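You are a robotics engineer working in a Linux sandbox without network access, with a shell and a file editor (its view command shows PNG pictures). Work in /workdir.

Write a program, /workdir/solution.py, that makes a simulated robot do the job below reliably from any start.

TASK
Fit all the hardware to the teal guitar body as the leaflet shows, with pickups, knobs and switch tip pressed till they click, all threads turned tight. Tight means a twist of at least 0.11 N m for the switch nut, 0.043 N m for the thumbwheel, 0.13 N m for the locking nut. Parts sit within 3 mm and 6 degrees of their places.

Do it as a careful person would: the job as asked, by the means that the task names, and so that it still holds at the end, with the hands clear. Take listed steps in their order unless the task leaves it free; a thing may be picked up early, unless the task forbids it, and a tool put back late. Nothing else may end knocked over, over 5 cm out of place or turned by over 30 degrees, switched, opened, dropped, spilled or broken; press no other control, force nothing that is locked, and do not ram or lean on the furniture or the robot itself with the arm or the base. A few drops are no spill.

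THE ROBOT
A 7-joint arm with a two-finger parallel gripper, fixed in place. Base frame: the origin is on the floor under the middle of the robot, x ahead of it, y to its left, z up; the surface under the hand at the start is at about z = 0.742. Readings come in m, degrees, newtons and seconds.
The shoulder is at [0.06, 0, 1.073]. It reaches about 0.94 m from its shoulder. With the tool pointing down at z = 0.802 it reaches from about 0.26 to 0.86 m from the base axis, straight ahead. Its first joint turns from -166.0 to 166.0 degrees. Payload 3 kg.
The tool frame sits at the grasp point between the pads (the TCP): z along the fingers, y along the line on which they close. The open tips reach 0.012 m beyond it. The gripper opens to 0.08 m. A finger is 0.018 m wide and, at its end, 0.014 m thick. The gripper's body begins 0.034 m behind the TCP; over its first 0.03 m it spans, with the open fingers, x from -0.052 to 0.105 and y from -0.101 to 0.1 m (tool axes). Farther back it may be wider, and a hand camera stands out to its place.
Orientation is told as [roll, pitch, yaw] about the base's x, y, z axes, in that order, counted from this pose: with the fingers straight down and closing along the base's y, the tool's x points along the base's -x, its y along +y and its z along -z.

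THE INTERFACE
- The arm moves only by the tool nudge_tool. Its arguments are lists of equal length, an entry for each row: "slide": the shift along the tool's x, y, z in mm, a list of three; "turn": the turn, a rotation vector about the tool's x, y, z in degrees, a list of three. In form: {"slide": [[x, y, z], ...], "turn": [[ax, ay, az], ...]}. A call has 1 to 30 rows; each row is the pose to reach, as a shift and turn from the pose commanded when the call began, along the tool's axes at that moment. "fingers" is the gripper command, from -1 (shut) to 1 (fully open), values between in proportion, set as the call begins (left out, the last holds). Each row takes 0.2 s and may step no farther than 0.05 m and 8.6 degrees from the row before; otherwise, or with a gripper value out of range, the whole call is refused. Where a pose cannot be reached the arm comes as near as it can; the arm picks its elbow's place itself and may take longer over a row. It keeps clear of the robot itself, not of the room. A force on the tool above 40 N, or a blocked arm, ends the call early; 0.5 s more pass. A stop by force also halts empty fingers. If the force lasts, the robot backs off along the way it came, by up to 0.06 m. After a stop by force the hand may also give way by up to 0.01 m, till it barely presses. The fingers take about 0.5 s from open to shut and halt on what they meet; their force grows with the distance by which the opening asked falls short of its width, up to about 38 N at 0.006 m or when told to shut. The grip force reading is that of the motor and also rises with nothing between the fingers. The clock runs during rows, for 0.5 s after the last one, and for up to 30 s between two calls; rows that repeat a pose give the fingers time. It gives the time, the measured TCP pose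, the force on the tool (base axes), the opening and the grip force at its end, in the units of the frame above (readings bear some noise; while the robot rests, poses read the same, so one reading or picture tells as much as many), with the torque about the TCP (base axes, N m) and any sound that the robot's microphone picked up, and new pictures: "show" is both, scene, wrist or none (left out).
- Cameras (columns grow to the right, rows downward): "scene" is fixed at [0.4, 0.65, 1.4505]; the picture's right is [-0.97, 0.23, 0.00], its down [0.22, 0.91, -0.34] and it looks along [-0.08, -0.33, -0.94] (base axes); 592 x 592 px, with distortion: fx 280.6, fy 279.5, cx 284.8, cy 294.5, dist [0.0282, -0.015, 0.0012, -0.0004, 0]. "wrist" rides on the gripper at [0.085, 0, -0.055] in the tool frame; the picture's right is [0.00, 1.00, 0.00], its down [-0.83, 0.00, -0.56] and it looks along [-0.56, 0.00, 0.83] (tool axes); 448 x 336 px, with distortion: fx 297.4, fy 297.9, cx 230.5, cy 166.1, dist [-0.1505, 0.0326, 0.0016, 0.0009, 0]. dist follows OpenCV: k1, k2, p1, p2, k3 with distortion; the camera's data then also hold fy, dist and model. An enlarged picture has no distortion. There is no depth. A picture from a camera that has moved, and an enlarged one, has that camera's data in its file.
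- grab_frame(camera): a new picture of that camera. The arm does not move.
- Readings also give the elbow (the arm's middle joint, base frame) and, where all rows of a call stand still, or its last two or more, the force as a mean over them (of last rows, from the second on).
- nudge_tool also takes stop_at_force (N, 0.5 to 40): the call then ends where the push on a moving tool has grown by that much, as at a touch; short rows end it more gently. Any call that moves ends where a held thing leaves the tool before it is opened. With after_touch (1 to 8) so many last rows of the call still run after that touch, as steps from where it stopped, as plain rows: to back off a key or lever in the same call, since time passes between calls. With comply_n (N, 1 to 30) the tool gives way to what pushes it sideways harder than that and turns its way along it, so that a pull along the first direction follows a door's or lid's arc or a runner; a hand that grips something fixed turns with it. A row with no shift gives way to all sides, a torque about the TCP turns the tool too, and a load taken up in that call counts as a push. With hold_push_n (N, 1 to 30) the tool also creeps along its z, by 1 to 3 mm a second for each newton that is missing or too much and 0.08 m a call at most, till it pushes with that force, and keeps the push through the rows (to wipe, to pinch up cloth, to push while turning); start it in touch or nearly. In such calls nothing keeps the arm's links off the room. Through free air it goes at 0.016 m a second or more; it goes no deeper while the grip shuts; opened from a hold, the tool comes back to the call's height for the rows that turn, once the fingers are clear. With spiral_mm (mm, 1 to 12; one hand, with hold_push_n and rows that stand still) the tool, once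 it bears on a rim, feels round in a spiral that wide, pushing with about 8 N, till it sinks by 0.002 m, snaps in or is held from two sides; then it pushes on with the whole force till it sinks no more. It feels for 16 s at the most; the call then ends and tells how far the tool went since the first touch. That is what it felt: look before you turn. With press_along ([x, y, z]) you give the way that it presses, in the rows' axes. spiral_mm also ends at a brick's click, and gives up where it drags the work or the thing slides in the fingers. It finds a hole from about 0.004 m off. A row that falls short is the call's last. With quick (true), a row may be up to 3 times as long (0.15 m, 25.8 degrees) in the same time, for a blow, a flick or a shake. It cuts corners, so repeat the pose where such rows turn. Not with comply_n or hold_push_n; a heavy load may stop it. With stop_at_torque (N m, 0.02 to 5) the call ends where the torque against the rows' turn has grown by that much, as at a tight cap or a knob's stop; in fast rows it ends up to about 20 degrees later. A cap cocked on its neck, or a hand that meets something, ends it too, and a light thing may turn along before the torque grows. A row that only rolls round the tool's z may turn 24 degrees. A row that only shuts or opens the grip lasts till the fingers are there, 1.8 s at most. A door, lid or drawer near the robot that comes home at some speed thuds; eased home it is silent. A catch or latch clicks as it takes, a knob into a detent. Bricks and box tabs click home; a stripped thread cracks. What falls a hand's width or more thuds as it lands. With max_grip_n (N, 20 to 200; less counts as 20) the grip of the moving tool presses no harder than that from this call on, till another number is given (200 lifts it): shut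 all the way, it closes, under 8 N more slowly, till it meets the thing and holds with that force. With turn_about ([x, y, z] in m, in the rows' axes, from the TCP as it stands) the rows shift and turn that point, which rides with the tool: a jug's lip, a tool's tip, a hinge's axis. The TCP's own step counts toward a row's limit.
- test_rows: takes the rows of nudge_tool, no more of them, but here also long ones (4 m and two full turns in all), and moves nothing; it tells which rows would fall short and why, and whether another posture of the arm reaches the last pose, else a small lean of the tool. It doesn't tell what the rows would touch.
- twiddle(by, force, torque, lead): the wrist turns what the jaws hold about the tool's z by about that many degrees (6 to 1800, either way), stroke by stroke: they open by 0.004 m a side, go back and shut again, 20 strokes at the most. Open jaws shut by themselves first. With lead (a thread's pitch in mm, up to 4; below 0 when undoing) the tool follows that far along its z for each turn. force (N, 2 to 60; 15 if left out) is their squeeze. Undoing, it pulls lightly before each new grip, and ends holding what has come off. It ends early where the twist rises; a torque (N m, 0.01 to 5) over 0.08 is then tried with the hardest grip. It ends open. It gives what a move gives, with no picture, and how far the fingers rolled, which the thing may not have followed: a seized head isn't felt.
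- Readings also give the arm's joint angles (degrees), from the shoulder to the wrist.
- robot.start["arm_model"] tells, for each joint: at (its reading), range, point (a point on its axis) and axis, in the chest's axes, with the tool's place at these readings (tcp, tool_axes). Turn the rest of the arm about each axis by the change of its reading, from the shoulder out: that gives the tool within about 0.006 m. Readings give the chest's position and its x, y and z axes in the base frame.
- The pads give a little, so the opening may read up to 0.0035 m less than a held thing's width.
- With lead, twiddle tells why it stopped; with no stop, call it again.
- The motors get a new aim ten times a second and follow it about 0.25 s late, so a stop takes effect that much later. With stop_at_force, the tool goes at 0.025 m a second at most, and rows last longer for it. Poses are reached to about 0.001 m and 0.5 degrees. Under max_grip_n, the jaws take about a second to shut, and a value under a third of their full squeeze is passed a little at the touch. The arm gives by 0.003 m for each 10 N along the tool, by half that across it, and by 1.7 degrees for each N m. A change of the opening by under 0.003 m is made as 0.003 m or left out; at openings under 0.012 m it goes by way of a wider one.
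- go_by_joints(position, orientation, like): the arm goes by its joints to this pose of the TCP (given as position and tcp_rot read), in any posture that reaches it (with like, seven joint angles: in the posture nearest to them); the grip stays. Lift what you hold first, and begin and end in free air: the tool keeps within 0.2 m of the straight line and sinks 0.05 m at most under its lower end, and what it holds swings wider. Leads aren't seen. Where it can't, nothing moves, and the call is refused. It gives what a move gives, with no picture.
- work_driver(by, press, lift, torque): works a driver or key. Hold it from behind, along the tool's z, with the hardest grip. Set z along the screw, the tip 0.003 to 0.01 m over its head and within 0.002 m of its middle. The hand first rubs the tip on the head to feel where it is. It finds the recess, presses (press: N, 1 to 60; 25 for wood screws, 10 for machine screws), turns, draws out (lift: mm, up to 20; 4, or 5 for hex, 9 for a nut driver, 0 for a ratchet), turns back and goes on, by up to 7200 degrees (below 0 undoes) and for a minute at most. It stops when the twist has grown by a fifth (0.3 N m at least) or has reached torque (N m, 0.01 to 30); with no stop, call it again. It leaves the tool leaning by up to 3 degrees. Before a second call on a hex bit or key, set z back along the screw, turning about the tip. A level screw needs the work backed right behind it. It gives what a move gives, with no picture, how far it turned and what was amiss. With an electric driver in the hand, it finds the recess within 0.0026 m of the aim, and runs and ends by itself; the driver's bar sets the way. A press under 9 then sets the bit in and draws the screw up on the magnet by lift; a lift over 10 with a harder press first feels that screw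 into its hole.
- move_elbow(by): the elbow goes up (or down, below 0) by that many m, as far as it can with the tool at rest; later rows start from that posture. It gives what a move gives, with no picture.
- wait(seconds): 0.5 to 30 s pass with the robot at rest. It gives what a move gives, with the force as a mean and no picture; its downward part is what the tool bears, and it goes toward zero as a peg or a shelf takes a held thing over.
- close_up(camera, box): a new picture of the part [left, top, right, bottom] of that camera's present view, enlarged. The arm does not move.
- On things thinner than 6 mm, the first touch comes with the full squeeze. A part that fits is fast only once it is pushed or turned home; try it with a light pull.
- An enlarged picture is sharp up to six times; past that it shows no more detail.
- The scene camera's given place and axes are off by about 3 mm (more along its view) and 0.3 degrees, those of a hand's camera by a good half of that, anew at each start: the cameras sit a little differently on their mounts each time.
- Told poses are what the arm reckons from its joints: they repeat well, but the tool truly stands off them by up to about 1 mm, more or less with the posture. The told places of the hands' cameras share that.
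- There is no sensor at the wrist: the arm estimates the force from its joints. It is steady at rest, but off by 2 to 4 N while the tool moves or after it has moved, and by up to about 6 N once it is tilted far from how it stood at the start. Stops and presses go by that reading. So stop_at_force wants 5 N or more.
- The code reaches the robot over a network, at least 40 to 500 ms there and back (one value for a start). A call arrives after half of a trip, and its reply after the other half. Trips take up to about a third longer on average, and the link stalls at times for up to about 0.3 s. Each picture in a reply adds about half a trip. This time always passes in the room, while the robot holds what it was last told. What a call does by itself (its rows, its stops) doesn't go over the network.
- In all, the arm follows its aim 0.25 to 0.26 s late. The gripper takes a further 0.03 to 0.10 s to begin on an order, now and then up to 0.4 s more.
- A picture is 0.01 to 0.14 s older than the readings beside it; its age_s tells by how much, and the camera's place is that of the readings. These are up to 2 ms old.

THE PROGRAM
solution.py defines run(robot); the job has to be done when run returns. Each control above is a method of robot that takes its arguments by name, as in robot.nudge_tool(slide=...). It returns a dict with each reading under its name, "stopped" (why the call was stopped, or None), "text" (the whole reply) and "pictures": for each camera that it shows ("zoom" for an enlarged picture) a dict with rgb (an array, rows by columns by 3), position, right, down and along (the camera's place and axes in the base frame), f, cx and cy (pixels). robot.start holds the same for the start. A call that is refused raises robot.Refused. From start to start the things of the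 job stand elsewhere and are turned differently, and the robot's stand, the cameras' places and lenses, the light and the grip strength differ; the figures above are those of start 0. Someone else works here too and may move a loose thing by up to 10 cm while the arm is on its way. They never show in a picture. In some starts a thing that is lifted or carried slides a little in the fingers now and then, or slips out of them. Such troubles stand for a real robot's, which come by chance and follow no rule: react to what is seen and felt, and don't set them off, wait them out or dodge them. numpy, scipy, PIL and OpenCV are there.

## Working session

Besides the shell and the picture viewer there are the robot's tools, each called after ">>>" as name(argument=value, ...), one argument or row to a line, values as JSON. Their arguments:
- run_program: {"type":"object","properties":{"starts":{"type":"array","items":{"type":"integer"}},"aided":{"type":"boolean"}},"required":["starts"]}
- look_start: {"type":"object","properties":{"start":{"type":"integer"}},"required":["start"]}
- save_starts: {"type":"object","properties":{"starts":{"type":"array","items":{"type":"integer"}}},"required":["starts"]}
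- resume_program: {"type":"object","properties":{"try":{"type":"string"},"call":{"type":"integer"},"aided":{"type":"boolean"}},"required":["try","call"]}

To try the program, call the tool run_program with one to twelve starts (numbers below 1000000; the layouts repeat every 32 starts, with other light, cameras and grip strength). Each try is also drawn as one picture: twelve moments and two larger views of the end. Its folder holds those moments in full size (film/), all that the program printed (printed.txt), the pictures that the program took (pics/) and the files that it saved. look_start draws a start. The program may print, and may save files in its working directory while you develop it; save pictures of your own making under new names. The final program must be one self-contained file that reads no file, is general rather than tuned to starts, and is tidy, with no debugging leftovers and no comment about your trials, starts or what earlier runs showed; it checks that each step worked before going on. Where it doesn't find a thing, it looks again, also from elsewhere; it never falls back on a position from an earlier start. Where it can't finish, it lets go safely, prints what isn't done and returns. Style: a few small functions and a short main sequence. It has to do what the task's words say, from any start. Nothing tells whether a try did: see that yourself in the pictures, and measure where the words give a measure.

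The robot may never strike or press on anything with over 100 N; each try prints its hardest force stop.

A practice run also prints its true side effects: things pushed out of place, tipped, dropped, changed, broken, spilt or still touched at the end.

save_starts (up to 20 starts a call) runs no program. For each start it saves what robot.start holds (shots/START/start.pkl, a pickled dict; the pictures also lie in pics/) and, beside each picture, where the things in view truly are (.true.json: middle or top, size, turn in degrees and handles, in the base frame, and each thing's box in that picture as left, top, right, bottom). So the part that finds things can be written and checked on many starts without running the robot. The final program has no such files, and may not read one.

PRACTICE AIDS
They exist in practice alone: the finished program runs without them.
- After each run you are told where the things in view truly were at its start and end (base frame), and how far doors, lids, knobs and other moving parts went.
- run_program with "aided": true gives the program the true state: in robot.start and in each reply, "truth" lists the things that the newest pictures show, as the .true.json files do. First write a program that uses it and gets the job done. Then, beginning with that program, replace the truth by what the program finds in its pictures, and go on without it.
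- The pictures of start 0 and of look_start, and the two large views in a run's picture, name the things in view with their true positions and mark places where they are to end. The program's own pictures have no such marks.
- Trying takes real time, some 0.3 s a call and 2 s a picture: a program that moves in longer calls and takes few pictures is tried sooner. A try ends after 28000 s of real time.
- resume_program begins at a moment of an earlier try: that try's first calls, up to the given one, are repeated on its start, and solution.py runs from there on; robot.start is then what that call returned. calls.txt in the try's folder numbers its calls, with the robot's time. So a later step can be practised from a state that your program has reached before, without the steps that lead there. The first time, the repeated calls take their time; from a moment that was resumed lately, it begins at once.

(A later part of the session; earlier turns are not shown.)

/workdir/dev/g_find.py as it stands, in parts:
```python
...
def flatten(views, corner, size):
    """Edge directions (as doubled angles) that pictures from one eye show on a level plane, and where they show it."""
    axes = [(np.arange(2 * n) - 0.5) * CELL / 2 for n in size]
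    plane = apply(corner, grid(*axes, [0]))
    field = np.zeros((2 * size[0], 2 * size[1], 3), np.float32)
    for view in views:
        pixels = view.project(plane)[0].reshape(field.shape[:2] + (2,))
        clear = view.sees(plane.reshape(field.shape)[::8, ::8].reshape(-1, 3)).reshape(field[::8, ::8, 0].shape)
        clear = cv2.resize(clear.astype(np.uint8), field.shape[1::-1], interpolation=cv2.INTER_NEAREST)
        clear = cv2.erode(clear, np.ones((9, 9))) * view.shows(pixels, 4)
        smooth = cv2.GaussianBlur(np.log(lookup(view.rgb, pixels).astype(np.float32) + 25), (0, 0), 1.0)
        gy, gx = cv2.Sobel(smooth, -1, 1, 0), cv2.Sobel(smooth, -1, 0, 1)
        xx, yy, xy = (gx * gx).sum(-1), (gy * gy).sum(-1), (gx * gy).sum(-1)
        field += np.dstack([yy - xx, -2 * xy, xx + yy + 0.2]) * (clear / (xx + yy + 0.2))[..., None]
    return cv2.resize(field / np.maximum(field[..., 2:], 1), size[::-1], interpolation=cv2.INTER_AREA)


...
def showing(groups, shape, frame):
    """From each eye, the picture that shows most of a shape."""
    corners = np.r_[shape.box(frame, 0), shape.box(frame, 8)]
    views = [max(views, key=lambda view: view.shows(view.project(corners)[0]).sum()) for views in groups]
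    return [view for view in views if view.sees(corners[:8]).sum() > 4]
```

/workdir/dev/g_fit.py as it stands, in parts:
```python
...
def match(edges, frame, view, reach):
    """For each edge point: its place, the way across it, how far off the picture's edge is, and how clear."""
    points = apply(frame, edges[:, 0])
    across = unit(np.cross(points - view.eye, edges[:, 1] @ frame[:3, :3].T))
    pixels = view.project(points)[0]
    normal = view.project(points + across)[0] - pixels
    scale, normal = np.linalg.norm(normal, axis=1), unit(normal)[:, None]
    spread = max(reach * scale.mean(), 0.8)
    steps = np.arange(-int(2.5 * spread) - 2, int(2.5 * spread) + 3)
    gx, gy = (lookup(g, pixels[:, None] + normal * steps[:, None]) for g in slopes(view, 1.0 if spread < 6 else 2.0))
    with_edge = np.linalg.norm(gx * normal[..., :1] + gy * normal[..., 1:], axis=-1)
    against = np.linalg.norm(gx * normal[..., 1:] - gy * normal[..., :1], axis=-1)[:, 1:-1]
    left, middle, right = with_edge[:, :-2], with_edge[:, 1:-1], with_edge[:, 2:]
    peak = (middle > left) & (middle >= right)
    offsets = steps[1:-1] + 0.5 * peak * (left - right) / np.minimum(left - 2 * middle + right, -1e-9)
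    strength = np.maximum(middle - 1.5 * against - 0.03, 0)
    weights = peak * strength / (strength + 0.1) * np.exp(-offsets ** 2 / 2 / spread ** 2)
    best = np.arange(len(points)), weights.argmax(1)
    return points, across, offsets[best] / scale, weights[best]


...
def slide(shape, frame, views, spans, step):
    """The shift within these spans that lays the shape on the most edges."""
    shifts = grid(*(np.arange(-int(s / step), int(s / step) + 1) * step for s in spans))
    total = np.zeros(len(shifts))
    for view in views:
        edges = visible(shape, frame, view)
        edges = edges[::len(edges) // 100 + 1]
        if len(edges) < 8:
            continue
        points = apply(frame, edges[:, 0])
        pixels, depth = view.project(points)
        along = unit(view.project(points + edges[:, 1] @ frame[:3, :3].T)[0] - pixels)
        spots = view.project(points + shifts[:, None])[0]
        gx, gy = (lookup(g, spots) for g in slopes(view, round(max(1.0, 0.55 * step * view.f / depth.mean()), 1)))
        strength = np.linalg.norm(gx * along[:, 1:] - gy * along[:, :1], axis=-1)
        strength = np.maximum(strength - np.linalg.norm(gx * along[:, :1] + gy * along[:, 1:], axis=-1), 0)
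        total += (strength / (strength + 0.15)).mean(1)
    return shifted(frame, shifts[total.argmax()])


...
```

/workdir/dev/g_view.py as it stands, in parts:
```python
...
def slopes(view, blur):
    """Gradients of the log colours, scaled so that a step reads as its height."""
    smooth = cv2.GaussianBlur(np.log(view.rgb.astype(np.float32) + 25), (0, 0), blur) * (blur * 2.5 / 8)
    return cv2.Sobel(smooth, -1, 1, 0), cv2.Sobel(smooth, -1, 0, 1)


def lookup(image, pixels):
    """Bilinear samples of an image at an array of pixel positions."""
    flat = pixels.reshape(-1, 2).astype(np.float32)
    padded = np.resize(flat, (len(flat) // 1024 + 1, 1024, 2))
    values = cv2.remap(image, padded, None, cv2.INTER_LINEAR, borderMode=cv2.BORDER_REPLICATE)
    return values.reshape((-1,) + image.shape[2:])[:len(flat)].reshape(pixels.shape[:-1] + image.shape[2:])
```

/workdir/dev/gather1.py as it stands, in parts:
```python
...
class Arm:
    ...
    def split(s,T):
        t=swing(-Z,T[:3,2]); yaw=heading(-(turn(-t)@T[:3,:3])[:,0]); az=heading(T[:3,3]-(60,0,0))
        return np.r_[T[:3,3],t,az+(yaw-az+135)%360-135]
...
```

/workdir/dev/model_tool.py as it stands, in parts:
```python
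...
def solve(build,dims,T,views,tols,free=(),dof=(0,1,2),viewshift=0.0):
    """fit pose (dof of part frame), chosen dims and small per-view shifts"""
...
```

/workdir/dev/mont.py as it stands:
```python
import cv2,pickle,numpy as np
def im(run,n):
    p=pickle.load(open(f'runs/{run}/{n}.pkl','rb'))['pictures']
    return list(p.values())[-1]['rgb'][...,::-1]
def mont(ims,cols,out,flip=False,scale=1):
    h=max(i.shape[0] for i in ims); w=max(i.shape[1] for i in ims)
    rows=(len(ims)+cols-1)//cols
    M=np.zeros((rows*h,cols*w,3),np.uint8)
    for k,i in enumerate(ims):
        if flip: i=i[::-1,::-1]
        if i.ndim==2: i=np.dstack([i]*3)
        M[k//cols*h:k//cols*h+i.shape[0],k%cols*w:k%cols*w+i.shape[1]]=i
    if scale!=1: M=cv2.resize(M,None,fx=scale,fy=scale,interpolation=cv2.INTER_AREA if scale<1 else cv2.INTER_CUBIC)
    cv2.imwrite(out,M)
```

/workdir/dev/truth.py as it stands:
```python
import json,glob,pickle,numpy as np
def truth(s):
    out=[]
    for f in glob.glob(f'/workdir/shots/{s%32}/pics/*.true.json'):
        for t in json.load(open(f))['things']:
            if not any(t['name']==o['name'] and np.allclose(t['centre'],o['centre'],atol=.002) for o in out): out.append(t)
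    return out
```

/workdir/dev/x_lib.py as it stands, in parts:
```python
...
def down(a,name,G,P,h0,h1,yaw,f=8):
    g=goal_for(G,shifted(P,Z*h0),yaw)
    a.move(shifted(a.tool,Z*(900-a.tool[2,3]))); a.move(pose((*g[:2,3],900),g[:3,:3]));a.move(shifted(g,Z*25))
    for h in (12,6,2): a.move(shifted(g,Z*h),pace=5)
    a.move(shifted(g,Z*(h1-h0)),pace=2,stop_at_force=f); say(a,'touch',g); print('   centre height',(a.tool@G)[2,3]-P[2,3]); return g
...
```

View /workdir/v/a.png

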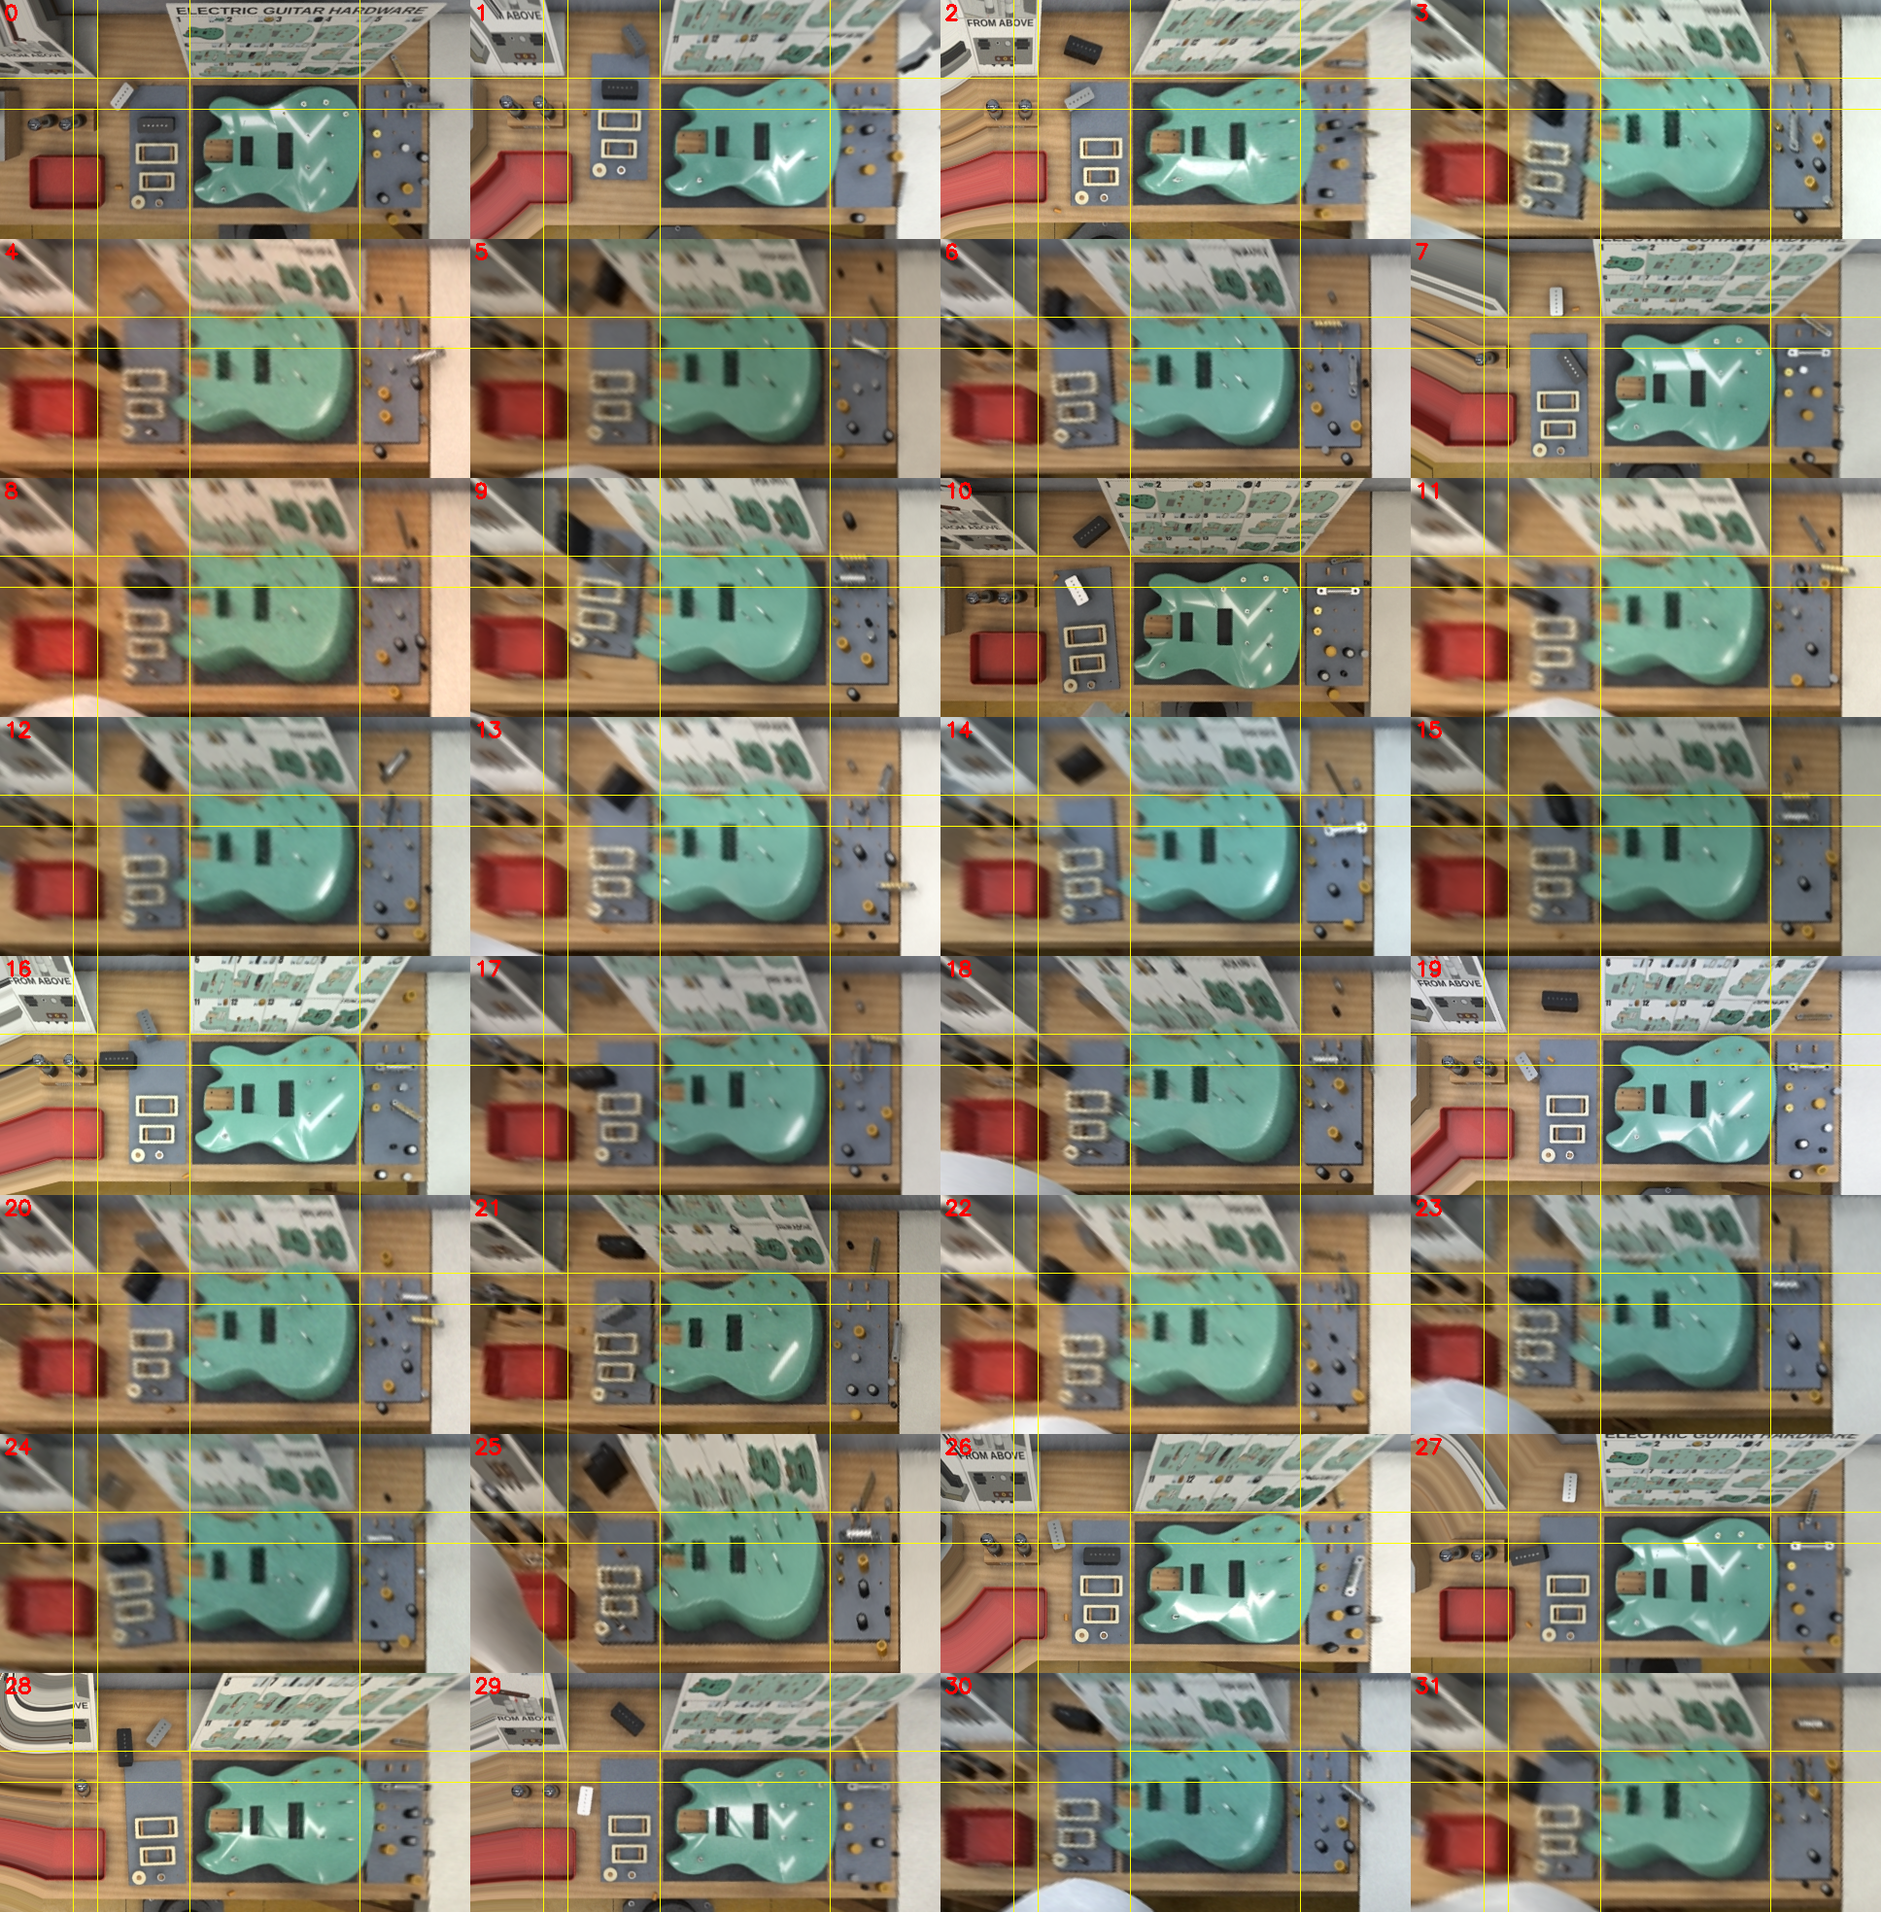

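```bash
cd /workdir; mkdir -p dev/old; cp dev/g_*.py dev/old/; mkdir -p src; cd src
cat > a_geo.py <<'E'
"""Fits the hardware to the teal guitar body in the leaflet's order.

Parts are found by matching their shapes to the edges in hand-camera pictures. Lengths are in millimetres, angles
in degrees, and poses are 4x4 matrices in the body's frame: z up from its top, x to its tail, y to the leaflet.
"""
import collections
import functools

import cv2
import numpy as np
from scipy import ndimage
from scipy.spatial.transform import Rotation

X, Y, Z = np.eye(3)
DOWN = np.diag([-1.0, 1.0, -1.0])


class Trouble(Exception):
    """A step that could not be done."""


# ---------------------------------------------------------------- geometry

def unit(v):
    v = np.asarray(v, float)
    return v / np.maximum(np.linalg.norm(v, axis=-1, keepdims=True), 1e-9)


def turn(vector):
    """Rotation matrix of a rotation vector."""
    return Rotation.from_rotvec(vector, degrees=True).as_matrix()


def turn_vector(matrix):
    return Rotation.from_matrix(matrix).as_rotvec(degrees=True)


def angle(a, b):
    return np.degrees(np.arccos(np.clip(np.dot(unit(a), unit(b)), -1, 1)))


def swing(a, b):
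    """Rotation vector of the shortest turn from direction a to direction b."""
    return unit(np.cross(a, b)) * angle(a, b)


def heading(v):
    return np.degrees(np.arctan2(v[1], v[0]))


def wrapped(degrees):
    return (degrees + 180) % 360 - 180


def upright(yaw):
    """The tool's rotation with the fingers straight down."""
    return turn(Z * yaw) @ DOWN


def pose(position=(0, 0, 0), rotation=np.eye(3)):
    out = np.eye(4)
    out[:3, :3], out[:3, 3] = rotation, position
    return out


def inverse(frame):
    return pose(-frame[:3, :3].T @ frame[:3, 3], frame[:3, :3].T)


def apply(frame, points):
    return np.asarray(points, float) @ frame[:3, :3].T + frame[:3, 3]


def shifted(frame, by):
    return pose(frame[:3, 3] + by, frame[:3, :3])


def apart(a, b):
    return np.linalg.norm(a[:3, 3] - b[:3, 3])


def near(a, b, millimetres, degrees):
    return apart(a, b) < millimetres and np.linalg.norm(turn_vector(a[:3, :3].T @ b[:3, :3])) < degrees


def grid(*axes):
    return np.stack(np.meshgrid(*axes, indexing="ij"), -1).reshape(-1, len(axes))
E
cat > b_shape.py <<'E'


# ---------------------------------------------------------------- shapes

def contour(core, radius, step):
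    """Points and outward normals round a rectangle (half sizes: core) whose corners are rounded."""
    arcs = max(2, int(np.ceil(radius * np.pi / 2 / step)))
    spots, normals = [], []
    for quarter, corner in enumerate(np.array([(1, 1), (-1, 1), (-1, -1), (1, -1)]) * core):
        for a in (quarter + (np.arange(arcs) + 0.5) / arcs) * np.pi / 2:
            spots.append(corner)
            normals.append((np.cos(a), np.sin(a)))
        normal = np.round([np.cos((quarter + 1) * np.pi / 2), np.sin((quarter + 1) * np.pi / 2)])
        side = np.array([-normal[1], normal[0]]) * 2 * core
        count = int(np.ceil(np.abs(side).sum() / step))
        for share in (np.arange(count) + 0.5) / max(count, 1):
            spots.append(corner + side * share)
            normals.append(normal)
    return np.pad(spots, ((0, 0), (0, 1))), np.pad(normals, ((0, 0), (0, 1)))


class Shape:
    """Convex blocks with marks on them. An edge point has a place, a direction and two face normals."""

    def __init__(self, step):
        self.step, self.blocks = step, []
        self.edges, self.smooth = np.zeros((0, 4, 3)), np.zeros(0, bool)

    @property
    def points(self):
        return self.edges[:, 0]

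    @functools.cached_property
    def size(self):
        return np.ptp(self.points, axis=0)

    @property
    def round(self):
        return self.size[1] < 1.1 * self.size[0]

    def add(self, frame, places, along, first, second, smooth=False):
        rows = np.stack(np.broadcast_arrays(places, along, first, second), 1) @ frame[:3, :3].T
        rows[:, 0] += frame[:3, 3]
        self.edges = np.r_[self.edges, rows]
        self.smooth = np.r_[self.smooth, np.full(len(rows), smooth)]
        return self

    def block(self, profile, core=(0, 0)):
        """A body whose section is a rounded rectangle; profile lists (corner radius, height) upwards."""
        profile, core = np.array(profile, float), np.array(core, float)
        faces = np.r_[[(0, -1)], unit(np.diff(profile, axis=0)[:, ::-1] * (1, -1)), [(0, 1)]]
        for (radius, height), below, above in zip(profile, faces, faces[1:]):
            spots, out = contour(core, radius, self.step)
            self.add(pose(), spots + out * radius + Z * height, np.cross(Z, out),
                     out * below[0] + Z * below[1], out * above[0] + Z * above[1])
        widest = profile[:, 0].max()
        low, high = profile[profile[:, 0] == widest, 1][[0, -1]]
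        count = int((high - low) / self.step + 0.5)
        heights = low + (high - low) * (np.arange(count)[:, None] + 0.5) / max(count, 1)
        for a in (np.arange(48) + 0.5) * 7.5:
            out, before, after = (turn(Z * (a + d)) @ X for d in (0, -3.75, 3.75))
            self.add(pose(), np.sign(out) * np.r_[core, 0] + out * widest + heights * Z, Z, before, after, True)
        self.blocks.append((pose(), core, widest, profile[0, 1], profile[-1, 1]))
        return self

    def mark(self, radius, at, below=False, core=(0, 0)):
        """An outline on a flat face: a hole's rim, a cap, a screw."""
        spots, out = contour(np.array(core, float), radius, self.step)
        return self.add(pose(at, DOWN if below else np.eye(3)), spots + out * radius, np.cross(Z, out), Z, Z)

    def line(self, start, end, first, second, smooth=False):
        start, end = np.array(start, float), np.array(end, float)
        count = int(np.ceil(np.linalg.norm(end - start) / self.step))
        places = start + (end - start) * (np.arange(count)[:, None] + 0.5) / count
        return self.add(pose(), places, unit(end - start), first, second, smooth)

    def box(self, frame, margin):
        """Corners of the box round the shape."""
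        return apply(frame, grid(*zip(self.points.min(0) - margin, self.points.max(0) + margin)))

    def distance(self, points):
        """Signed distance of points from the blocks."""
        nearest = np.full(points.shape[:-1], 500.0)
        for back, core, radius, low, high in self.blocks:
            local = apply(back, points)
            beyond = np.abs(local[..., :2]) - core
            side = np.linalg.norm(np.maximum(beyond, 0), axis=-1) + np.minimum(beyond.max(-1), 0) - radius
            end = np.abs(local[..., 2] - (low + high) / 2) - (high - low) / 2
            gap = np.hypot(np.maximum(side, 0), np.maximum(end, 0)) + np.minimum(np.maximum(side, end), 0)
            nearest = np.minimum(nearest, gap)
        return nearest

    def hides(self, points, eye):
        """Which points lie behind the blocks, seen from the eye."""
        rays, gone, hidden = unit(eye - points), np.ones(len(points)), np.zeros(len(points), bool)
        for _ in range(10):
            gap = self.distance(points + rays * gone[:, None])
            hidden |= gap < -0.35
            gone += np.abs(gap) + 0.8
        return hidden

    def facing(self, eyes):
        """Which edge points show from each of these eyes, if nothing is in the way."""
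        first, second = (eyes @ self.edges[:, k].T > (self.edges[:, k] * self.points).sum(1) for k in (2, 3))
        return np.where(self.smooth, first ^ second, first | second)


def rod(diameter, low, high, top=0.0, bottom=0.0):
    """Profile of a cylinder with chamfers."""
    radius = diameter / 2
    corners = [(radius - bottom, low), (radius, low + bottom), (radius, high - top), (radius - top, high)]
    return list(dict.fromkeys(corners))


def cylinder(diameter, height, cap=0.0, bore=0.0):
    shape = Shape(max(0.5, diameter / 36)).block(rod(diameter, -height / 2, height / 2, 0.6, 0.6))
    if cap:
        shape.mark(cap / 2, Z * height / 2)
    return shape.mark(bore / 2, -Z * height / 2, below=True) if bore else shape


def slab(width, length, radius, low, high):
    return Shape(1.2).block([(radius, low), (radius, high)], (width / 2 - radius, length / 2 - radius))


def pickup(width, length, pitch):
    shape = slab(width, length, 5, -13, 13)
    for k in range(6):
        shape.mark(2.1, (0, (k - 2.5) * pitch, 13.3))
    return shape


def ring(width, length, inner_width, inner_length):
    return slab(width, length, 3, -2.5, 2.5).mark(4, Z * 2.5, core=(inner_width / 2 - 4, inner_length / 2 - 4))


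def bridge():
    shape = slab(13, 88, 5, -6.5, 2.5)
    for end in (-1, 1):
        shape.mark(2.4, (0, 37 * end, 2.5)).mark(2.4, (0, 37 * end, -6.5), below=True)
    for y in (np.arange(6) - 2.5) * 10.4:
        shape.line((0, y - 4.4, 6.5), (0, y + 4.4, 6.5), unit((1, 0, 1)), unit((-1, 0, 1)))
        for side in (-1, 1):
            slope = unit((side, 0, 1))
            shape.line((3.9 * side, y - 4.4, 2.5), (3.9 * side, y + 4.4, 2.5), Z, slope)
            for end in (-1, 1):
                shape.line((3.9 * side, y + 4.4 * end, 2.5), (0, y + 4.4 * end, 6.5), Y * end, slope)
    return shape


def tailpiece():
    shape = slab(18, 102, 7.8, -7.5, 0.5)
    arch = [np.array((8.5 * np.cos(a), 0, 0.5 + 7 * np.sin(a))) for a in np.linspace(0, np.pi, 13)]
    faces = [unit(np.cross(Y, b - a)) for a, b in zip(arch, arch[1:])]
    for end in (-1, 1):
        shape.mark(4.1, (0, 41 * end, 0.5)).mark(4.1, (0, 41 * end, -7.5), below=True)
        shape.line(arch[0] + Y * 28.6 * end, arch[-1] + Y * 28.6 * end, Y * end, Y * end)
        for a, b, face in zip(arch, arch[1:], faces):
            shape.line(a + Y * 28.6 * end, b + Y * 28.6 * end, Y * end, face)
    for spot, before, after in zip(arch[1:], faces, faces[1:]):
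        shape.line(spot - Y * 28.6, spot + Y * 28.6, before, after, True)
    shape.blocks.append((inverse(pose((0, 0, 0.5), turn(X * 90))), np.array([1.5, 0]), 6.6, -28.6, 28.6))
    return shape


def peg(*profiles):
    return functools.reduce(Shape.block, profiles, Shape(0.5))


def cavity(width, length):
    return Shape(1.0).mark(3, (0, 0, 0), core=(width / 2 - 3, length / 2 - 3))


def pads(opening):
    """The edges of the finger pads that the hand camera sees."""
    shape = Shape(0.5)
    lines = [((8.83, 1, 9.8), (8.83, 13, 9.8)), ((8.83, 1, -5.4), (8.83, 7, -5.4)),
             ((-8.6, 1, -5.5), (-8.6, 7, -5.5)), ((9.05, 9.35, -4.5), (9.05, 9.35, 8)),
             ((8.95, 14.28, -4.5), (8.95, 14.28, 8)), ((-8.55, 0, -5), (-8.55, 0, -1))]
    for side in (-1, 1):
        for ends in (np.array(lines) + Y * opening / 2) * (1, side, 1):
            shape.line(*ends, X, -Z)
    return shape
E
cat > c_job.py <<'E'


# ---------------------------------------------------------------- the job

# colour: warmth, greenness and brightness; lift: the TCP's height over the part's middle in a plain grasp;
# bore: the hole that tells the lower end from the upper one
Kind = collections.namedtuple("Kind", "shape colour lift bore", defaults=[0])
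BRASS, AMBER, BLACK = (0.70, 0.19, 5.3), (0.92, 0.17, 5.0), (0.02, 0, 4.35)
CHROME, CREAM, TEAL = (0.06, 0, 5.1), (0.21, 0.06, 5.48), (-0.23, 0.2, 5.25)
KINDS = {
    "thumbwheel": Kind(cylinder(19, 6, 4.5, 4.5), BRASS, 9),
    "spacer": Kind(cylinder(15, 10, 7.9, 7.9), BLACK, 9),
    "tailpiece": Kind(tailpiece(), CHROME, 7),
    "locking nut": Kind(cylinder(18, 14), CHROME, 13, 6.5),
    "bridge": Kind(bridge(), (0.18, 0.02, 5.0), 8),
    "bridge pickup": Kind(pickup(35, 85, 10.45), BLACK, 17),
    "neck pickup": Kind(pickup(30, 68, 9.85), CHROME, 17),
    "large ring": Kind(ring(49, 101, 36.1, 86.1), CREAM, 10),
    "small ring": Kind(ring(44, 84, 31.1, 69.1), CREAM, 10),
    "washer": Kind(Shape(0.9).block(rod(33, -0.8, 0.8, 0.5)).mark(6.2, Z * 0.8), CREAM, 9),
    "switch nut": Kind(cylinder(19, 7, 12.7, 12.7), CHROME, 9.5),
    "switch tip": Kind(cylinder(10.4, 17), AMBER, 11, 4.4),
    "volume knob": Kind(cylinder(25, 14.5, 14.9), AMBER, 10, 6.5),
    "tone knob": Kind(cylinder(25, 14.5, 14.9), BLACK, 10, 6.5)}

Seat = collections.namedtuple("Seat", "shape spot")
POSTS = [Seat(peg(rod(3.88, 2, 18.6, 1), rod(9.05, 0, 2)), (66, y, 0)) for y in (37, -37)]
STUDS = [Seat(peg(rod(5.96, 18.2, 28.2, 1), rod(7, 0, 18.2)), (115, y, 0)) for y in (41, -41)]
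CAVITIES = [Seat(cavity(36, 86), (15.3, 0, 0)), Seat(cavity(31, 69), (-74.7, 0, 0))]
SWITCH = Seat(peg(rod(3.82, 16, 24.3, 1), rod(6, 7.9, 16), rod(10, 6.6, 7.9), rod(11.5, 0, 6.6)), (-128.8, -88, 0))
POTS = [Seat(peg(rod(5.95, 2.6, 13.8, 1)), (x, y, 0))
        for x, y in ((11.1, 87.7), (57, 109.7), (108.9, 112.7), (154.8, 85.8))]

# heights of the part's middle: as it passes the top of its seat, where it first bears, and when it is home
Step = collections.namedtuple("Step", "name seats action over touch home")
STEPS = [
    *(Step("thumbwheel", [post], "screw", 21.6, 9.5, 5.0) for post in POSTS),
    *(Step("spacer", [stud], "lay", 33.2, 5.0, 5.0) for stud in STUDS),
    Step("tailpiece", STUDS, "lay", 35.7, 17.4, 17.4),
    *(Step("locking nut", [stud], "screw", 35.2, 31.4, 25.2) for stud in STUDS),
    Step("bridge", POSTS, "lay", 25.1, 14.5, 14.5),
    Step("bridge pickup", CAVITIES[:1], "press", 13.0, -1.3, -2.8),
    Step("neck pickup", CAVITIES[1:], "press", 13.0, -1.3, -2.8),
    Step("large ring", CAVITIES[:1], "lay", 13.0, 3.5, 2.5),
    Step("small ring", CAVITIES[1:], "lay", 13.0, 3.5, 2.5),
    Step("washer", [SWITCH], "lay", 25.1, 4.5, 0.8),
    Step("switch nut", [SWITCH], "screw", 27.8, 11.6, 5.1),
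    Step("switch tip", [SWITCH], "press", 32.8, 27.0, 25.0),
    *(Step("volume knob", [pot], "press", 21.0, 12.0, 10.0) for pot in POTS[::2]),
    *(Step("tone knob", [pot], "press", 21.0, 12.0, 10.0) for pot in POTS[1::2])]

BODY_TOP, TABLE = 784.0, -44.0
OUTLINE = np.array([
    (183, 102), (166, 123), (150, 135), (125, 144), (104, 147), (62, 140), (0, 109), (-29, 100), (-50, 102),
    (-103, 121), (-124, 122), (-142, 117), (-156, 107), (-159, 96), (-154, 87), (-132, 69), (-130, 55), (-139, 43),
    (-165, 27), (-169, -30), (-155, -44), (-152, -54), (-162, -67), (-191, -84), (-192, -99), (-174, -117),
    (-149, -124), (-125, -124), (-62, -102), (-33, -100), (-9, -108), (31, -135), (59, -144), (103, -145),
    (143, -133), (162, -117), (176, -96), (195, -28), (199, 7), (197, 53)], float)
# what the hand keeps out of, as x range, y range and the heights at the front and the back:
# the two leaflets, the valves in their rack, the wall
KEEP_OUT = [((-213, 213), (164, 322), (TABLE, 243)), ((-720, -437), (164, 322), (TABLE, 243)),
            ((-620, -478), (68, 112), (66, 66)), ((-720, 720), (322, 380), (600, 600))]
# the stretches of the bench that are searched, and a free place on the body to set a part down
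PATCHES = [(320, -55), (320, 165), (-320, 165), (-320, -55), (0, -55), (0, 60), (-540, -55), (540, -55), (540, 165)]
REST = np.array([86.0, -98.0, 0.0])
E
cat > d_fit.py <<'E'


# ---------------------------------------------------------------- fitting shapes to pictures

FINE = (0.7, 0.5, 0.4, 0.3, 0.25, 0.2, 0.15, 0.12)


def lookup(image, pixels):
    """Bilinear samples of an image at an array of pixel positions."""
    flat = pixels.reshape(-1, 2).astype(np.float32)
    padded = np.resize(flat, (len(flat) // 1024 + 1, 1024, 2))
    values = cv2.remap(image, padded, None, cv2.INTER_LINEAR, borderMode=cv2.BORDER_REPLICATE)
    return values.reshape((-1,) + image.shape[2:])[:len(flat)].reshape(pixels.shape[:-1] + image.shape[2:])


class View:
    """An undistorted picture and its camera's pose. Each screen is a cloud of points that blocks the sight."""

    def __init__(self, picture, frame, screens=()):
        self.rgb, self.frame, self.eye = picture["rgb"], frame, frame[:3, 3]
        self.f, self.centre = picture["f"], np.array([picture["cx"], picture["cy"]])
        self.clear = np.pad(np.ones(np.subtract(self.rgb.shape[:2], 8), np.uint8), 4)
        for pixels, depth in map(self.project, screens):
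            if (depth > 20).any():
                cv2.fillConvexPoly(self.clear, cv2.convexHull(np.int32(pixels[depth > 20])), 0)

    def project(self, points):
        local = (points - self.eye) @ self.frame[:3, :3]
        depth = np.maximum(local[..., 2], 1.0)
        return self.centre + self.f * local[..., :2] / depth[..., None], depth

    def sees(self, points):
        return lookup(self.clear, self.project(points)[0]) > 0

    def colour(self, points):
        """The median warmth, greenness and brightness at these points."""
        red, green, blue = np.log(lookup(self.rgb, self.project(points)[0]).T + 25.0)
        return np.median([red - blue, green - (red + blue) / 2, green], axis=1)


@functools.lru_cache(maxsize=16)
def slopes(view, blur):
    """Gradients of the log colours, scaled so that a step reads as its height."""
    smooth = cv2.GaussianBlur(np.log(view.rgb.astype(np.float32) + 25), (0, 0), blur) * (blur * 2.5 / 8)
    return cv2.Sobel(smooth, -1, 1, 0), cv2.Sobel(smooth, -1, 0, 1)


def visible(shape, frame, view):
    eye = apply(inverse(frame), view.eye)
    edges = shape.edges[shape.facing(eye[None])[0]]
    if len(shape.blocks) > 1 or not shape.round:
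        edges = edges[~shape.hides(edges[:, 0], eye)]
    return edges[view.sees(apply(frame, edges[:, 0]))]


def match(edges, frame, view, reach):
    """For each edge point: its place, the way across it, how far off the picture's edge is, and how clear."""
    points = apply(frame, edges[:, 0])
    across = unit(np.cross(points - view.eye, edges[:, 1] @ frame[:3, :3].T))
    pixels = view.project(points)[0]
    normal = view.project(points + across)[0] - pixels
    scale, normal = np.linalg.norm(normal, axis=1) + 1e-6, unit(normal)[:, None]
    spread = np.clip(reach * scale.mean(), 0.8, 20)
    steps = np.arange(-int(2.5 * spread) - 2, int(2.5 * spread) + 3)
    gx, gy = (lookup(g, pixels[:, None] + normal * steps[:, None]) for g in slopes(view, 1.0 if spread < 6 else 2.0))
    with_edge = np.linalg.norm(gx * normal[..., :1] + gy * normal[..., 1:], axis=-1)
    against = np.linalg.norm(gx * normal[..., 1:] - gy * normal[..., :1], axis=-1)[:, 1:-1]
    left, middle, right = with_edge[:, :-2], with_edge[:, 1:-1], with_edge[:, 2:]
    peak = (middle > left) & (middle >= right)
    offsets = steps[1:-1] + 0.5 * peak * (left - right) / np.minimum(left - 2 * middle + right, -1e-9)
    strength = np.maximum(middle - 1.5 * against - 0.03, 0)
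    weights = peak * strength / (strength + 0.1) * np.exp(-offsets ** 2 / 2 / spread ** 2)
    best = np.arange(len(points)), weights.argmax(1)
    return points, across, offsets[best] / scale, weights[best]


def refine(shape, frame, views, reaches, give, prior=None):
    """Fit a pose to the pictures' edges; give is how far it may leave the prior (three shifts, three turns).

    Returns the share of the shape's edges that the pictures bear out, and the pose."""
    prior = frame if prior is None else prior
    stiffness = np.r_[1 / np.square(give), np.full(3 * len(views), 1 / 0.25 ** 2)]
    drifts, support = np.zeros((len(views), 3)), []
    for stage, reach in enumerate(reaches):
        if stage % 3 == 0:
            shown = [visible(shape, frame, view) for view in views]
        state = np.r_[frame[:3, 3] - prior[:3, 3], turn_vector(frame[:3, :3] @ prior[:3, :3].T), drifts.ravel()]
        matrix, pull, support = np.diag(stiffness), -stiffness * state, []
        for k, (view, edges) in enumerate(zip(views, shown)):
            if len(edges) < 8:
                continue
            points, across, offsets, weights = match(edges, shifted(frame, drifts[k]), view, reach)
            rows = np.zeros((len(points), len(state)))
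            rows[:, :3] = rows[:, 6 + 3 * k:9 + 3 * k] = across
            rows[:, 3:6] = np.radians(np.cross(points - frame[:3, 3], across))
            weighted = rows.T * weights * min(1, 60 / len(points)) / (0.5 * reach) ** 2
            matrix, pull = matrix + weighted @ rows, pull + weighted @ offsets
            support.extend(weights)
        step = np.linalg.solve(matrix, pull)
        frame = pose(frame[:3, 3] + step[:3], turn(step[3:6]) @ frame[:3, :3])
        drifts += step[6:].reshape(-1, 3)
    return (float(np.mean(support)) if support else 0.0), frame


def slide(shape, frame, views, spans, step):
    """The shift within these spans that lays the shape on the most edges."""
    shifts = grid(*(np.arange(-int(s / step), int(s / step) + 1) * step for s in spans))
    total = -1e-6 * np.linalg.norm(shifts, axis=1)
    for view in views:
        edges = visible(shape, frame, view)
        edges = edges[::len(edges) // 100 + 1]
        if len(edges) < 8:
            continue
        points = apply(frame, edges[:, 0])
        pixels, depth = view.project(points)
        along = unit(view.project(points + edges[:, 1] @ frame[:3, :3].T)[0] - pixels)
        spots = view.project(points + shifts[:, None])[0]
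        gx, gy = (lookup(g, spots) for g in slopes(view, round(max(1.0, 0.55 * step * view.f / depth.mean()), 1)))
        strength = np.linalg.norm(gx * along[:, 1:] - gy * along[:, :1], axis=-1)
        strength = np.maximum(strength - np.linalg.norm(gx * along[:, :1] + gy * along[:, 1:], axis=-1), 0)
        total += (strength / (strength + 0.15)).mean(1)
    return shifted(frame, shifts[total.argmax()])


def best(fits):
    return max(fits, key=lambda fit: fit[0])


def likeness(kind, frame, views, cast):
    """How well the colour just inside a part's outline suits its kind, from 0 to 1."""
    shape, colours = kind.shape, []
    outer = (shape.edges[:, 2] != shape.edges[:, 3]).any(1)
    for view in views:
        rim = shape.points[shape.facing(apply(inverse(frame), view.eye)[None])[0] & outer][::3]
        points = apply(frame, rim - 2 * unit(rim * (1, 1, 0.3)))
        points = points[view.sees(points)]
        if len(points) > 8:
            colours.append(view.colour(points) - cast)
    if not colours:
        return 0.0
    return float(np.exp(-0.5 * np.sum(((np.median(colours, axis=0) - kind.colour) / (0.2, 0.09, 0.5)) ** 2)))


def right_way_up(kind, frame, views):
    """The pose, turned end for end if the pictures show the part's bore at what was taken for its top."""
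    bore, evidence = Shape(0.3).mark(kind.bore / 2, -Z * kind.shape.size[2] / 2, below=True), []
    for end in (frame, frame @ pose(rotation=DOWN)):
        facing = [view for view in views if angle(view.eye - end[:3, 3], -end[:3, 2]) < 77]
        support = refine(bore, end, facing, (0.4, 0.3, 0.25), (0.3, 0.3, 0.3, 0.1, 0.1, 0.1))[0]
        evidence.append((support - 0.3 if facing else 0.0, end))
    return best(evidence)[1]
E
cat > e_find.py <<'E'


# ---------------------------------------------------------------- searching for parts

CELL, LAYER, LAYERS = 1.25, 2.5, 20


def flatten(views, corner, cells):
    """Edge directions (as doubled angles) that pictures from one eye show on a level plane, and where they show it."""
    steps = (np.arange(2 * cells) - 0.5) * CELL / 2
    plane = (corner + grid(steps, steps, [0])).reshape(2 * cells, -1, 3)
    field = np.zeros(plane.shape, np.float32)
    for view in views:
        pixels, depth = view.project(plane)
        rgb = cv2.GaussianBlur(view.rgb, (0, 0), np.clip(0.2 * view.f / depth.mean(), 0.1, 4))
        smooth = cv2.GaussianBlur(np.log(lookup(rgb, pixels).astype(np.float32) + 25), (0, 0), 1.0)
        gy, gx = cv2.Sobel(smooth, -1, 1, 0), cv2.Sobel(smooth, -1, 0, 1)
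        xx, yy, xy = (np.einsum("ijk,ijk->ij", a, b) for a, b in ((gx, gx), (gy, gy), (gx, gy)))
        field += np.dstack([yy - xx, -2 * xy, xx + yy + 0.2]) * (lookup(view.clear, pixels) / (xx + yy + 0.2))[..., None]
    return cv2.resize(field / np.maximum(field[..., 2:], 1), (cells, cells), interpolation=cv2.INTER_AREA)


@functools.lru_cache(maxsize=None)
def templates(shape, lean):
    """For each heading of a leaning shape: its rotation, its middle's height, and edge points with their directions."""
    tilt, dip = lean
    yaws = range(0, 360, max(20, 360 - 16 * tilt) + 10) if shape.round else range(0, 180, 5)
    eyes, out = grid((-110, 110), (-110, 110), [350]), []
    for yaw in yaws:
        rotation = turn(Z * yaw) @ turn(X * dip) @ turn(Y * tilt)
        edges = shape.edges[np.nonzero(shape.facing(eyes @ rotation))[1], :2] @ rotation.T
        edges = edges[np.abs(edges[:, 1, 2]) < 0.7]
        bins = np.round(np.arctan2(edges[:, 1, 1], edges[:, 1, 0]) * 8 / np.pi).astype(int) % 8
        order = np.argsort(bins, kind="stable")
        shares = np.cumsum(np.bincount(bins)[bins[order]] ** -0.6)
        picks = order[np.searchsorted(shares, (np.arange(80) + 0.5) / 80 * shares[-1])]
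        out.append((rotation, -(shape.points @ rotation[2]).min(), edges[picks, 0], bins[picks]))
    return out


class Volume:
    """The edges on which pictures from several eyes agree, in level layers above a square of the floor."""

    def __init__(self, groups, centre, half, floor):
        self.groups, self.corner = groups, np.r_[np.subtract(centre, half), floor]
        cells = 2 * int(half / CELL)
        total = np.zeros((LAYERS, cells, cells, 3), np.float32)
        for views in groups:
            field, eye = flatten(views, self.corner + Z * 15, cells), views[0].eye - self.corner
            for k, scale in enumerate((eye[2] - np.arange(LAYERS) * LAYER) / (eye[2] - 15)):
                total[k] += cv2.warpAffine(field, np.c_[np.eye(2) * scale, eye[1::-1] / CELL * (1 - scale)], (cells, cells))
        self.edges = (total[..., 0] + 1j * total[..., 1]) / np.maximum(total[..., 2], min(len(groups), 2.5))
        self.strength = {shrink: self.by_direction(shrink) for shrink in (1, 2)}

    def by_direction(self, shrink):
        cells = self.edges.shape[1] // shrink
        edges = self.edges.reshape(LAYERS, cells, shrink, cells, shrink).mean((2, 4))
        edges = np.pad(edges, ((1, 8), (0, 0), (0, 0))).ravel()
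        return [np.int16(np.maximum((edges * 1j ** (-k / 2)).real, -0.3) * 100) for k in range(8)]

    def ridges(self):
        """Points on the clear edges."""
        strength = np.abs(self.edges)
        cells = np.argwhere(strength.max(0) > 0.62)
        return self.corner + np.c_[cells * CELL, strength.argmax(0)[tuple(cells.T)] * LAYER]

    def propose(self, shape, lean, count):
        """The poses at which a leaning shape best matches the edges, each with its score."""
        shrink = 1 if shape.round else 2
        cell, cells, options = CELL * shrink, self.edges.shape[1] // shrink, templates(shape, lean)
        top, choice = np.zeros((2, 8 * cells * cells), np.int16)
        for k, (_, height, points, bins) in enumerate(options):
            spots = np.round((points + Z * height) / (cell, cell, LAYER)).astype(int)
            total = np.zeros_like(top)
            for start, direction in zip(np.maximum((spots + (0, 0, 1)) @ (cells, 1, cells * cells), 0), bins):
                total += self.strength[shrink][direction][start:start + len(top)]
            choice[total > top] = k
            np.maximum(top, total, out=top)
        top, choice = top.reshape(8, cells, cells), choice.reshape(8, cells, cells)
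        level, score = top.argmax(0), top.max(0)
        peaks = np.argwhere((score == ndimage.maximum_filter(score, 9)) & (score > 800))
        for i, j in peaks[np.argsort(-score[tuple(peaks.T)])[:count]]:
            rotation, height = options[choice[level[i, j], i, j]][:2]
            place = (i + 0.5) * cell - CELL / 2, (j + 0.5) * cell - CELL / 2, level[i, j] * LAYER + height
            yield score[i, j] / 8000, pose(self.corner + place, rotation)

    def showing(self, shape, frame):
        """From each eye, the picture that shows most of a shape."""
        corners = np.r_[shape.box(frame, 0), shape.box(frame, 8)]
        shown = [best((view.sees(corners).sum(), view) for view in views) for views in self.groups]
        return [view for count, view in shown if count > 7]

    def find(self, kind, cast, count):
        """Likely poses of a kind of part, each with its score."""
        shape, fits = kind.shape, []
        leans = [(0, 0), (20, 0), (40, 0), (62, 0), (90, 0)] if shape.round else \
            [(0, 0), (20, 0), (-20, 0), (0, 11), (0, -11), (90, 0), (-90, 0)]
        for lean in leans:
            guesses = []
            for score, frame in self.propose(shape, lean, 8 * count):
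                views = self.showing(shape, frame)
                guesses.append((score * likeness(kind, frame, views, cast), frame, views))
            for score, frame, views in sorted(guesses, key=lambda guess: -guess[0])[:count]:
                if score > 0.1:
                    support, frame = refine(shape, frame, views, (1.5, 1.2, 1, 0.8, 0.6, 0.5), (3, 3, 3, 10, 10, 10))
                    fits.append((support * likeness(kind, frame, views, cast) ** 0.5 * min(1, len(views) / 2), frame))
        return fits
E
cat > ../dev/data.py <<'E'
import pickle,sys,cv2,glob,numpy as np
sys.path.insert(0,'/workdir/dev')
from truth import truth
from mont import mont
np.set_printoptions(precision=2,suppress=True,linewidth=200)
def load(upto='z'):
    g={}
    for f in sorted(glob.glob('/workdir/src/?_*.py')):
        if f.split('/')[-1][0]<=upto: exec(compile(open(f).read(),f,'exec'),g)
    return g
def old_survey(g,s,run='015'):
    D=pickle.load(open(f'/workdir/runs/{run}_start{s}/data.pkl','rb')); body=D['body']; body[2,3]=784; back=g['inverse'](body); grid=g['grid']
    def un(p):
        tool=back@p['tool']; scr=[g['apply'](tool,grid((-10,10),np.array([39,70])*sd,(13,-37))) for sd in (-1,1)]
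        scr+=[np.r_[grid(np.linspace(x0,x1,9),[164,322],[-44]),grid(np.linspace(x0,x1,9),[322],[243]),grid(np.linspace(x0,x1,9),[243],[100])] for x0,x1 in ((-213,213),(-720,-437))]
        return g['View'](dict(rgb=cv2.imdecode(p['png'],1),f=p['f'],cx=p['c'][0],cy=p['c'][1]),back@p['frame'],scr)
    return body,[[[un(p) for p in gr] for gr in G] for c,G in D['patches']]
NAMES={'small pickup ring':'small ring','large pickup ring':'large ring','switch washer':'washer'}
def true_parts(g,s,body):
    return [(NAMES.get(t['name'],t['name']),g['apply'](g['inverse'](body),np.array(t['centre'])*1000),t['tilt'],t['yaw']-g['heading'](body[:3,0])) for t in truth(s)]
E
cat > ../dev/t12.py <<'E'
import time
from data import *
g=load('e'); globals().update(g)
def overlap(a,fa,b,fb): return min(a.distance(apply(inverse(fa),apply(fb,b.points*.7))).min(), b.distance(apply(inverse(fb),apply(fa,a.points*.7))).min())<-1
for s in map(int,sys.argv[1:]):
    body,P=old_survey(g,s); T=true_parts(g,s,body); fits=[]; t=time.process_time(); tv=0
    for c,G in zip(PATCHES,P):
        t1=time.process_time(); V=Volume(G,c,160,TABLE); tv+=time.process_time()-t1
        for n,k in KINDS.items(): fits+=[(sc,n,f) for sc,f in V.find(k,np.zeros(3),3)]
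    acc=[]
    for sc,n,f in sorted(fits,key=lambda x:-x[0]):
        if sc>.15 and not any(apart(f,f2)<110 and overlap(KINDS[n].shape,f,KINDS[n2].shape,f2) for _,n2,f2 in acc): acc.append((sc,n,f))
    print('start',s,f'{time.process_time()-t:.0f}s {tv:.0f}s')
    for n in KINDS:
        out=[]
        for sc,n2,f in [a for a in acc if a[1]==n][:4]:
            tag=''.join(f'*{np.linalg.norm(p-f[:3,3]):.0f},{angle(f[:3,2],Z):.0f}/{tl}' if m==n else '!'+m for m,p,tl,y in T if np.linalg.norm((p-f[:3,3])[:2])<9)
            out.append(f'{sc:.2f}{tag or f[:2,3].round()}')
        miss=[p.round() for m,p,tl,y in T if m==n and not any(a[1]==n and np.linalg.norm((p-a[2][:3,3])[:2])<9 for a in acc)]
        print(' ',n[:8],*out,'MISS' if miss else '',*miss,end=';')
    print()
E
cd ../dev; OMP_NUM_THREADS=1 python3 t12.py 1 12 > /tmp/o1 & cd /workdir/dev; OMP_NUM_THREADS=1 python3 t12.py 2 27; wait; cat /tmp/o1
```

```text
Traceback (most recent call last):
  File "/workdir/dev/t12.py", line 9, in <module>
    for n,k in KINDS.items(): fits+=[(sc,n,f) for sc,f in V.find(k,np.zeros(3),3)]
                                                          ~~~~~~^^^^^^^^^^^^^^^^^
  File "/workdir/src/e_find.py", line 100, in find
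    for score, frame in self.propose(shape, lean, 8 * count):
                        ~~~~~~~~~~~~^^^^^^^^^^^^^^^^^^^^^^^^
  File "/workdir/src/e_find.py", line 76, in propose
    total += self.strength[shrink][direction][start:start + len(top)]
ValueError: operands could not be broadcast together with shapes (131072,) (130926,) (131072,) 
Traceback (most recent call last):
  File "/workdir/dev/t12.py", line 9, in <module>
    for n,k in KINDS.items(): fits+=[(sc,n,f) for sc,f in V.find(k,np.zeros(3),3)]
                                                          ~~~~~~^^^^^^^^^^^^^^^^^
  File "/workdir/src/e_find.py", line 100, in find
    for score, frame in self.propose(shape, lean, 8 * count):
                        ~~~~~~~~~~~~^^^^^^^^^^^^^^^^^^^^^^^^
  File "/workdir/src/e_find.py", line 76, in propose
    total += self.strength[shrink][direction][start:start + len(top)]
ValueError: operands could not be broadcast together with shapes (131072,) (130926,) (131072,) 
```

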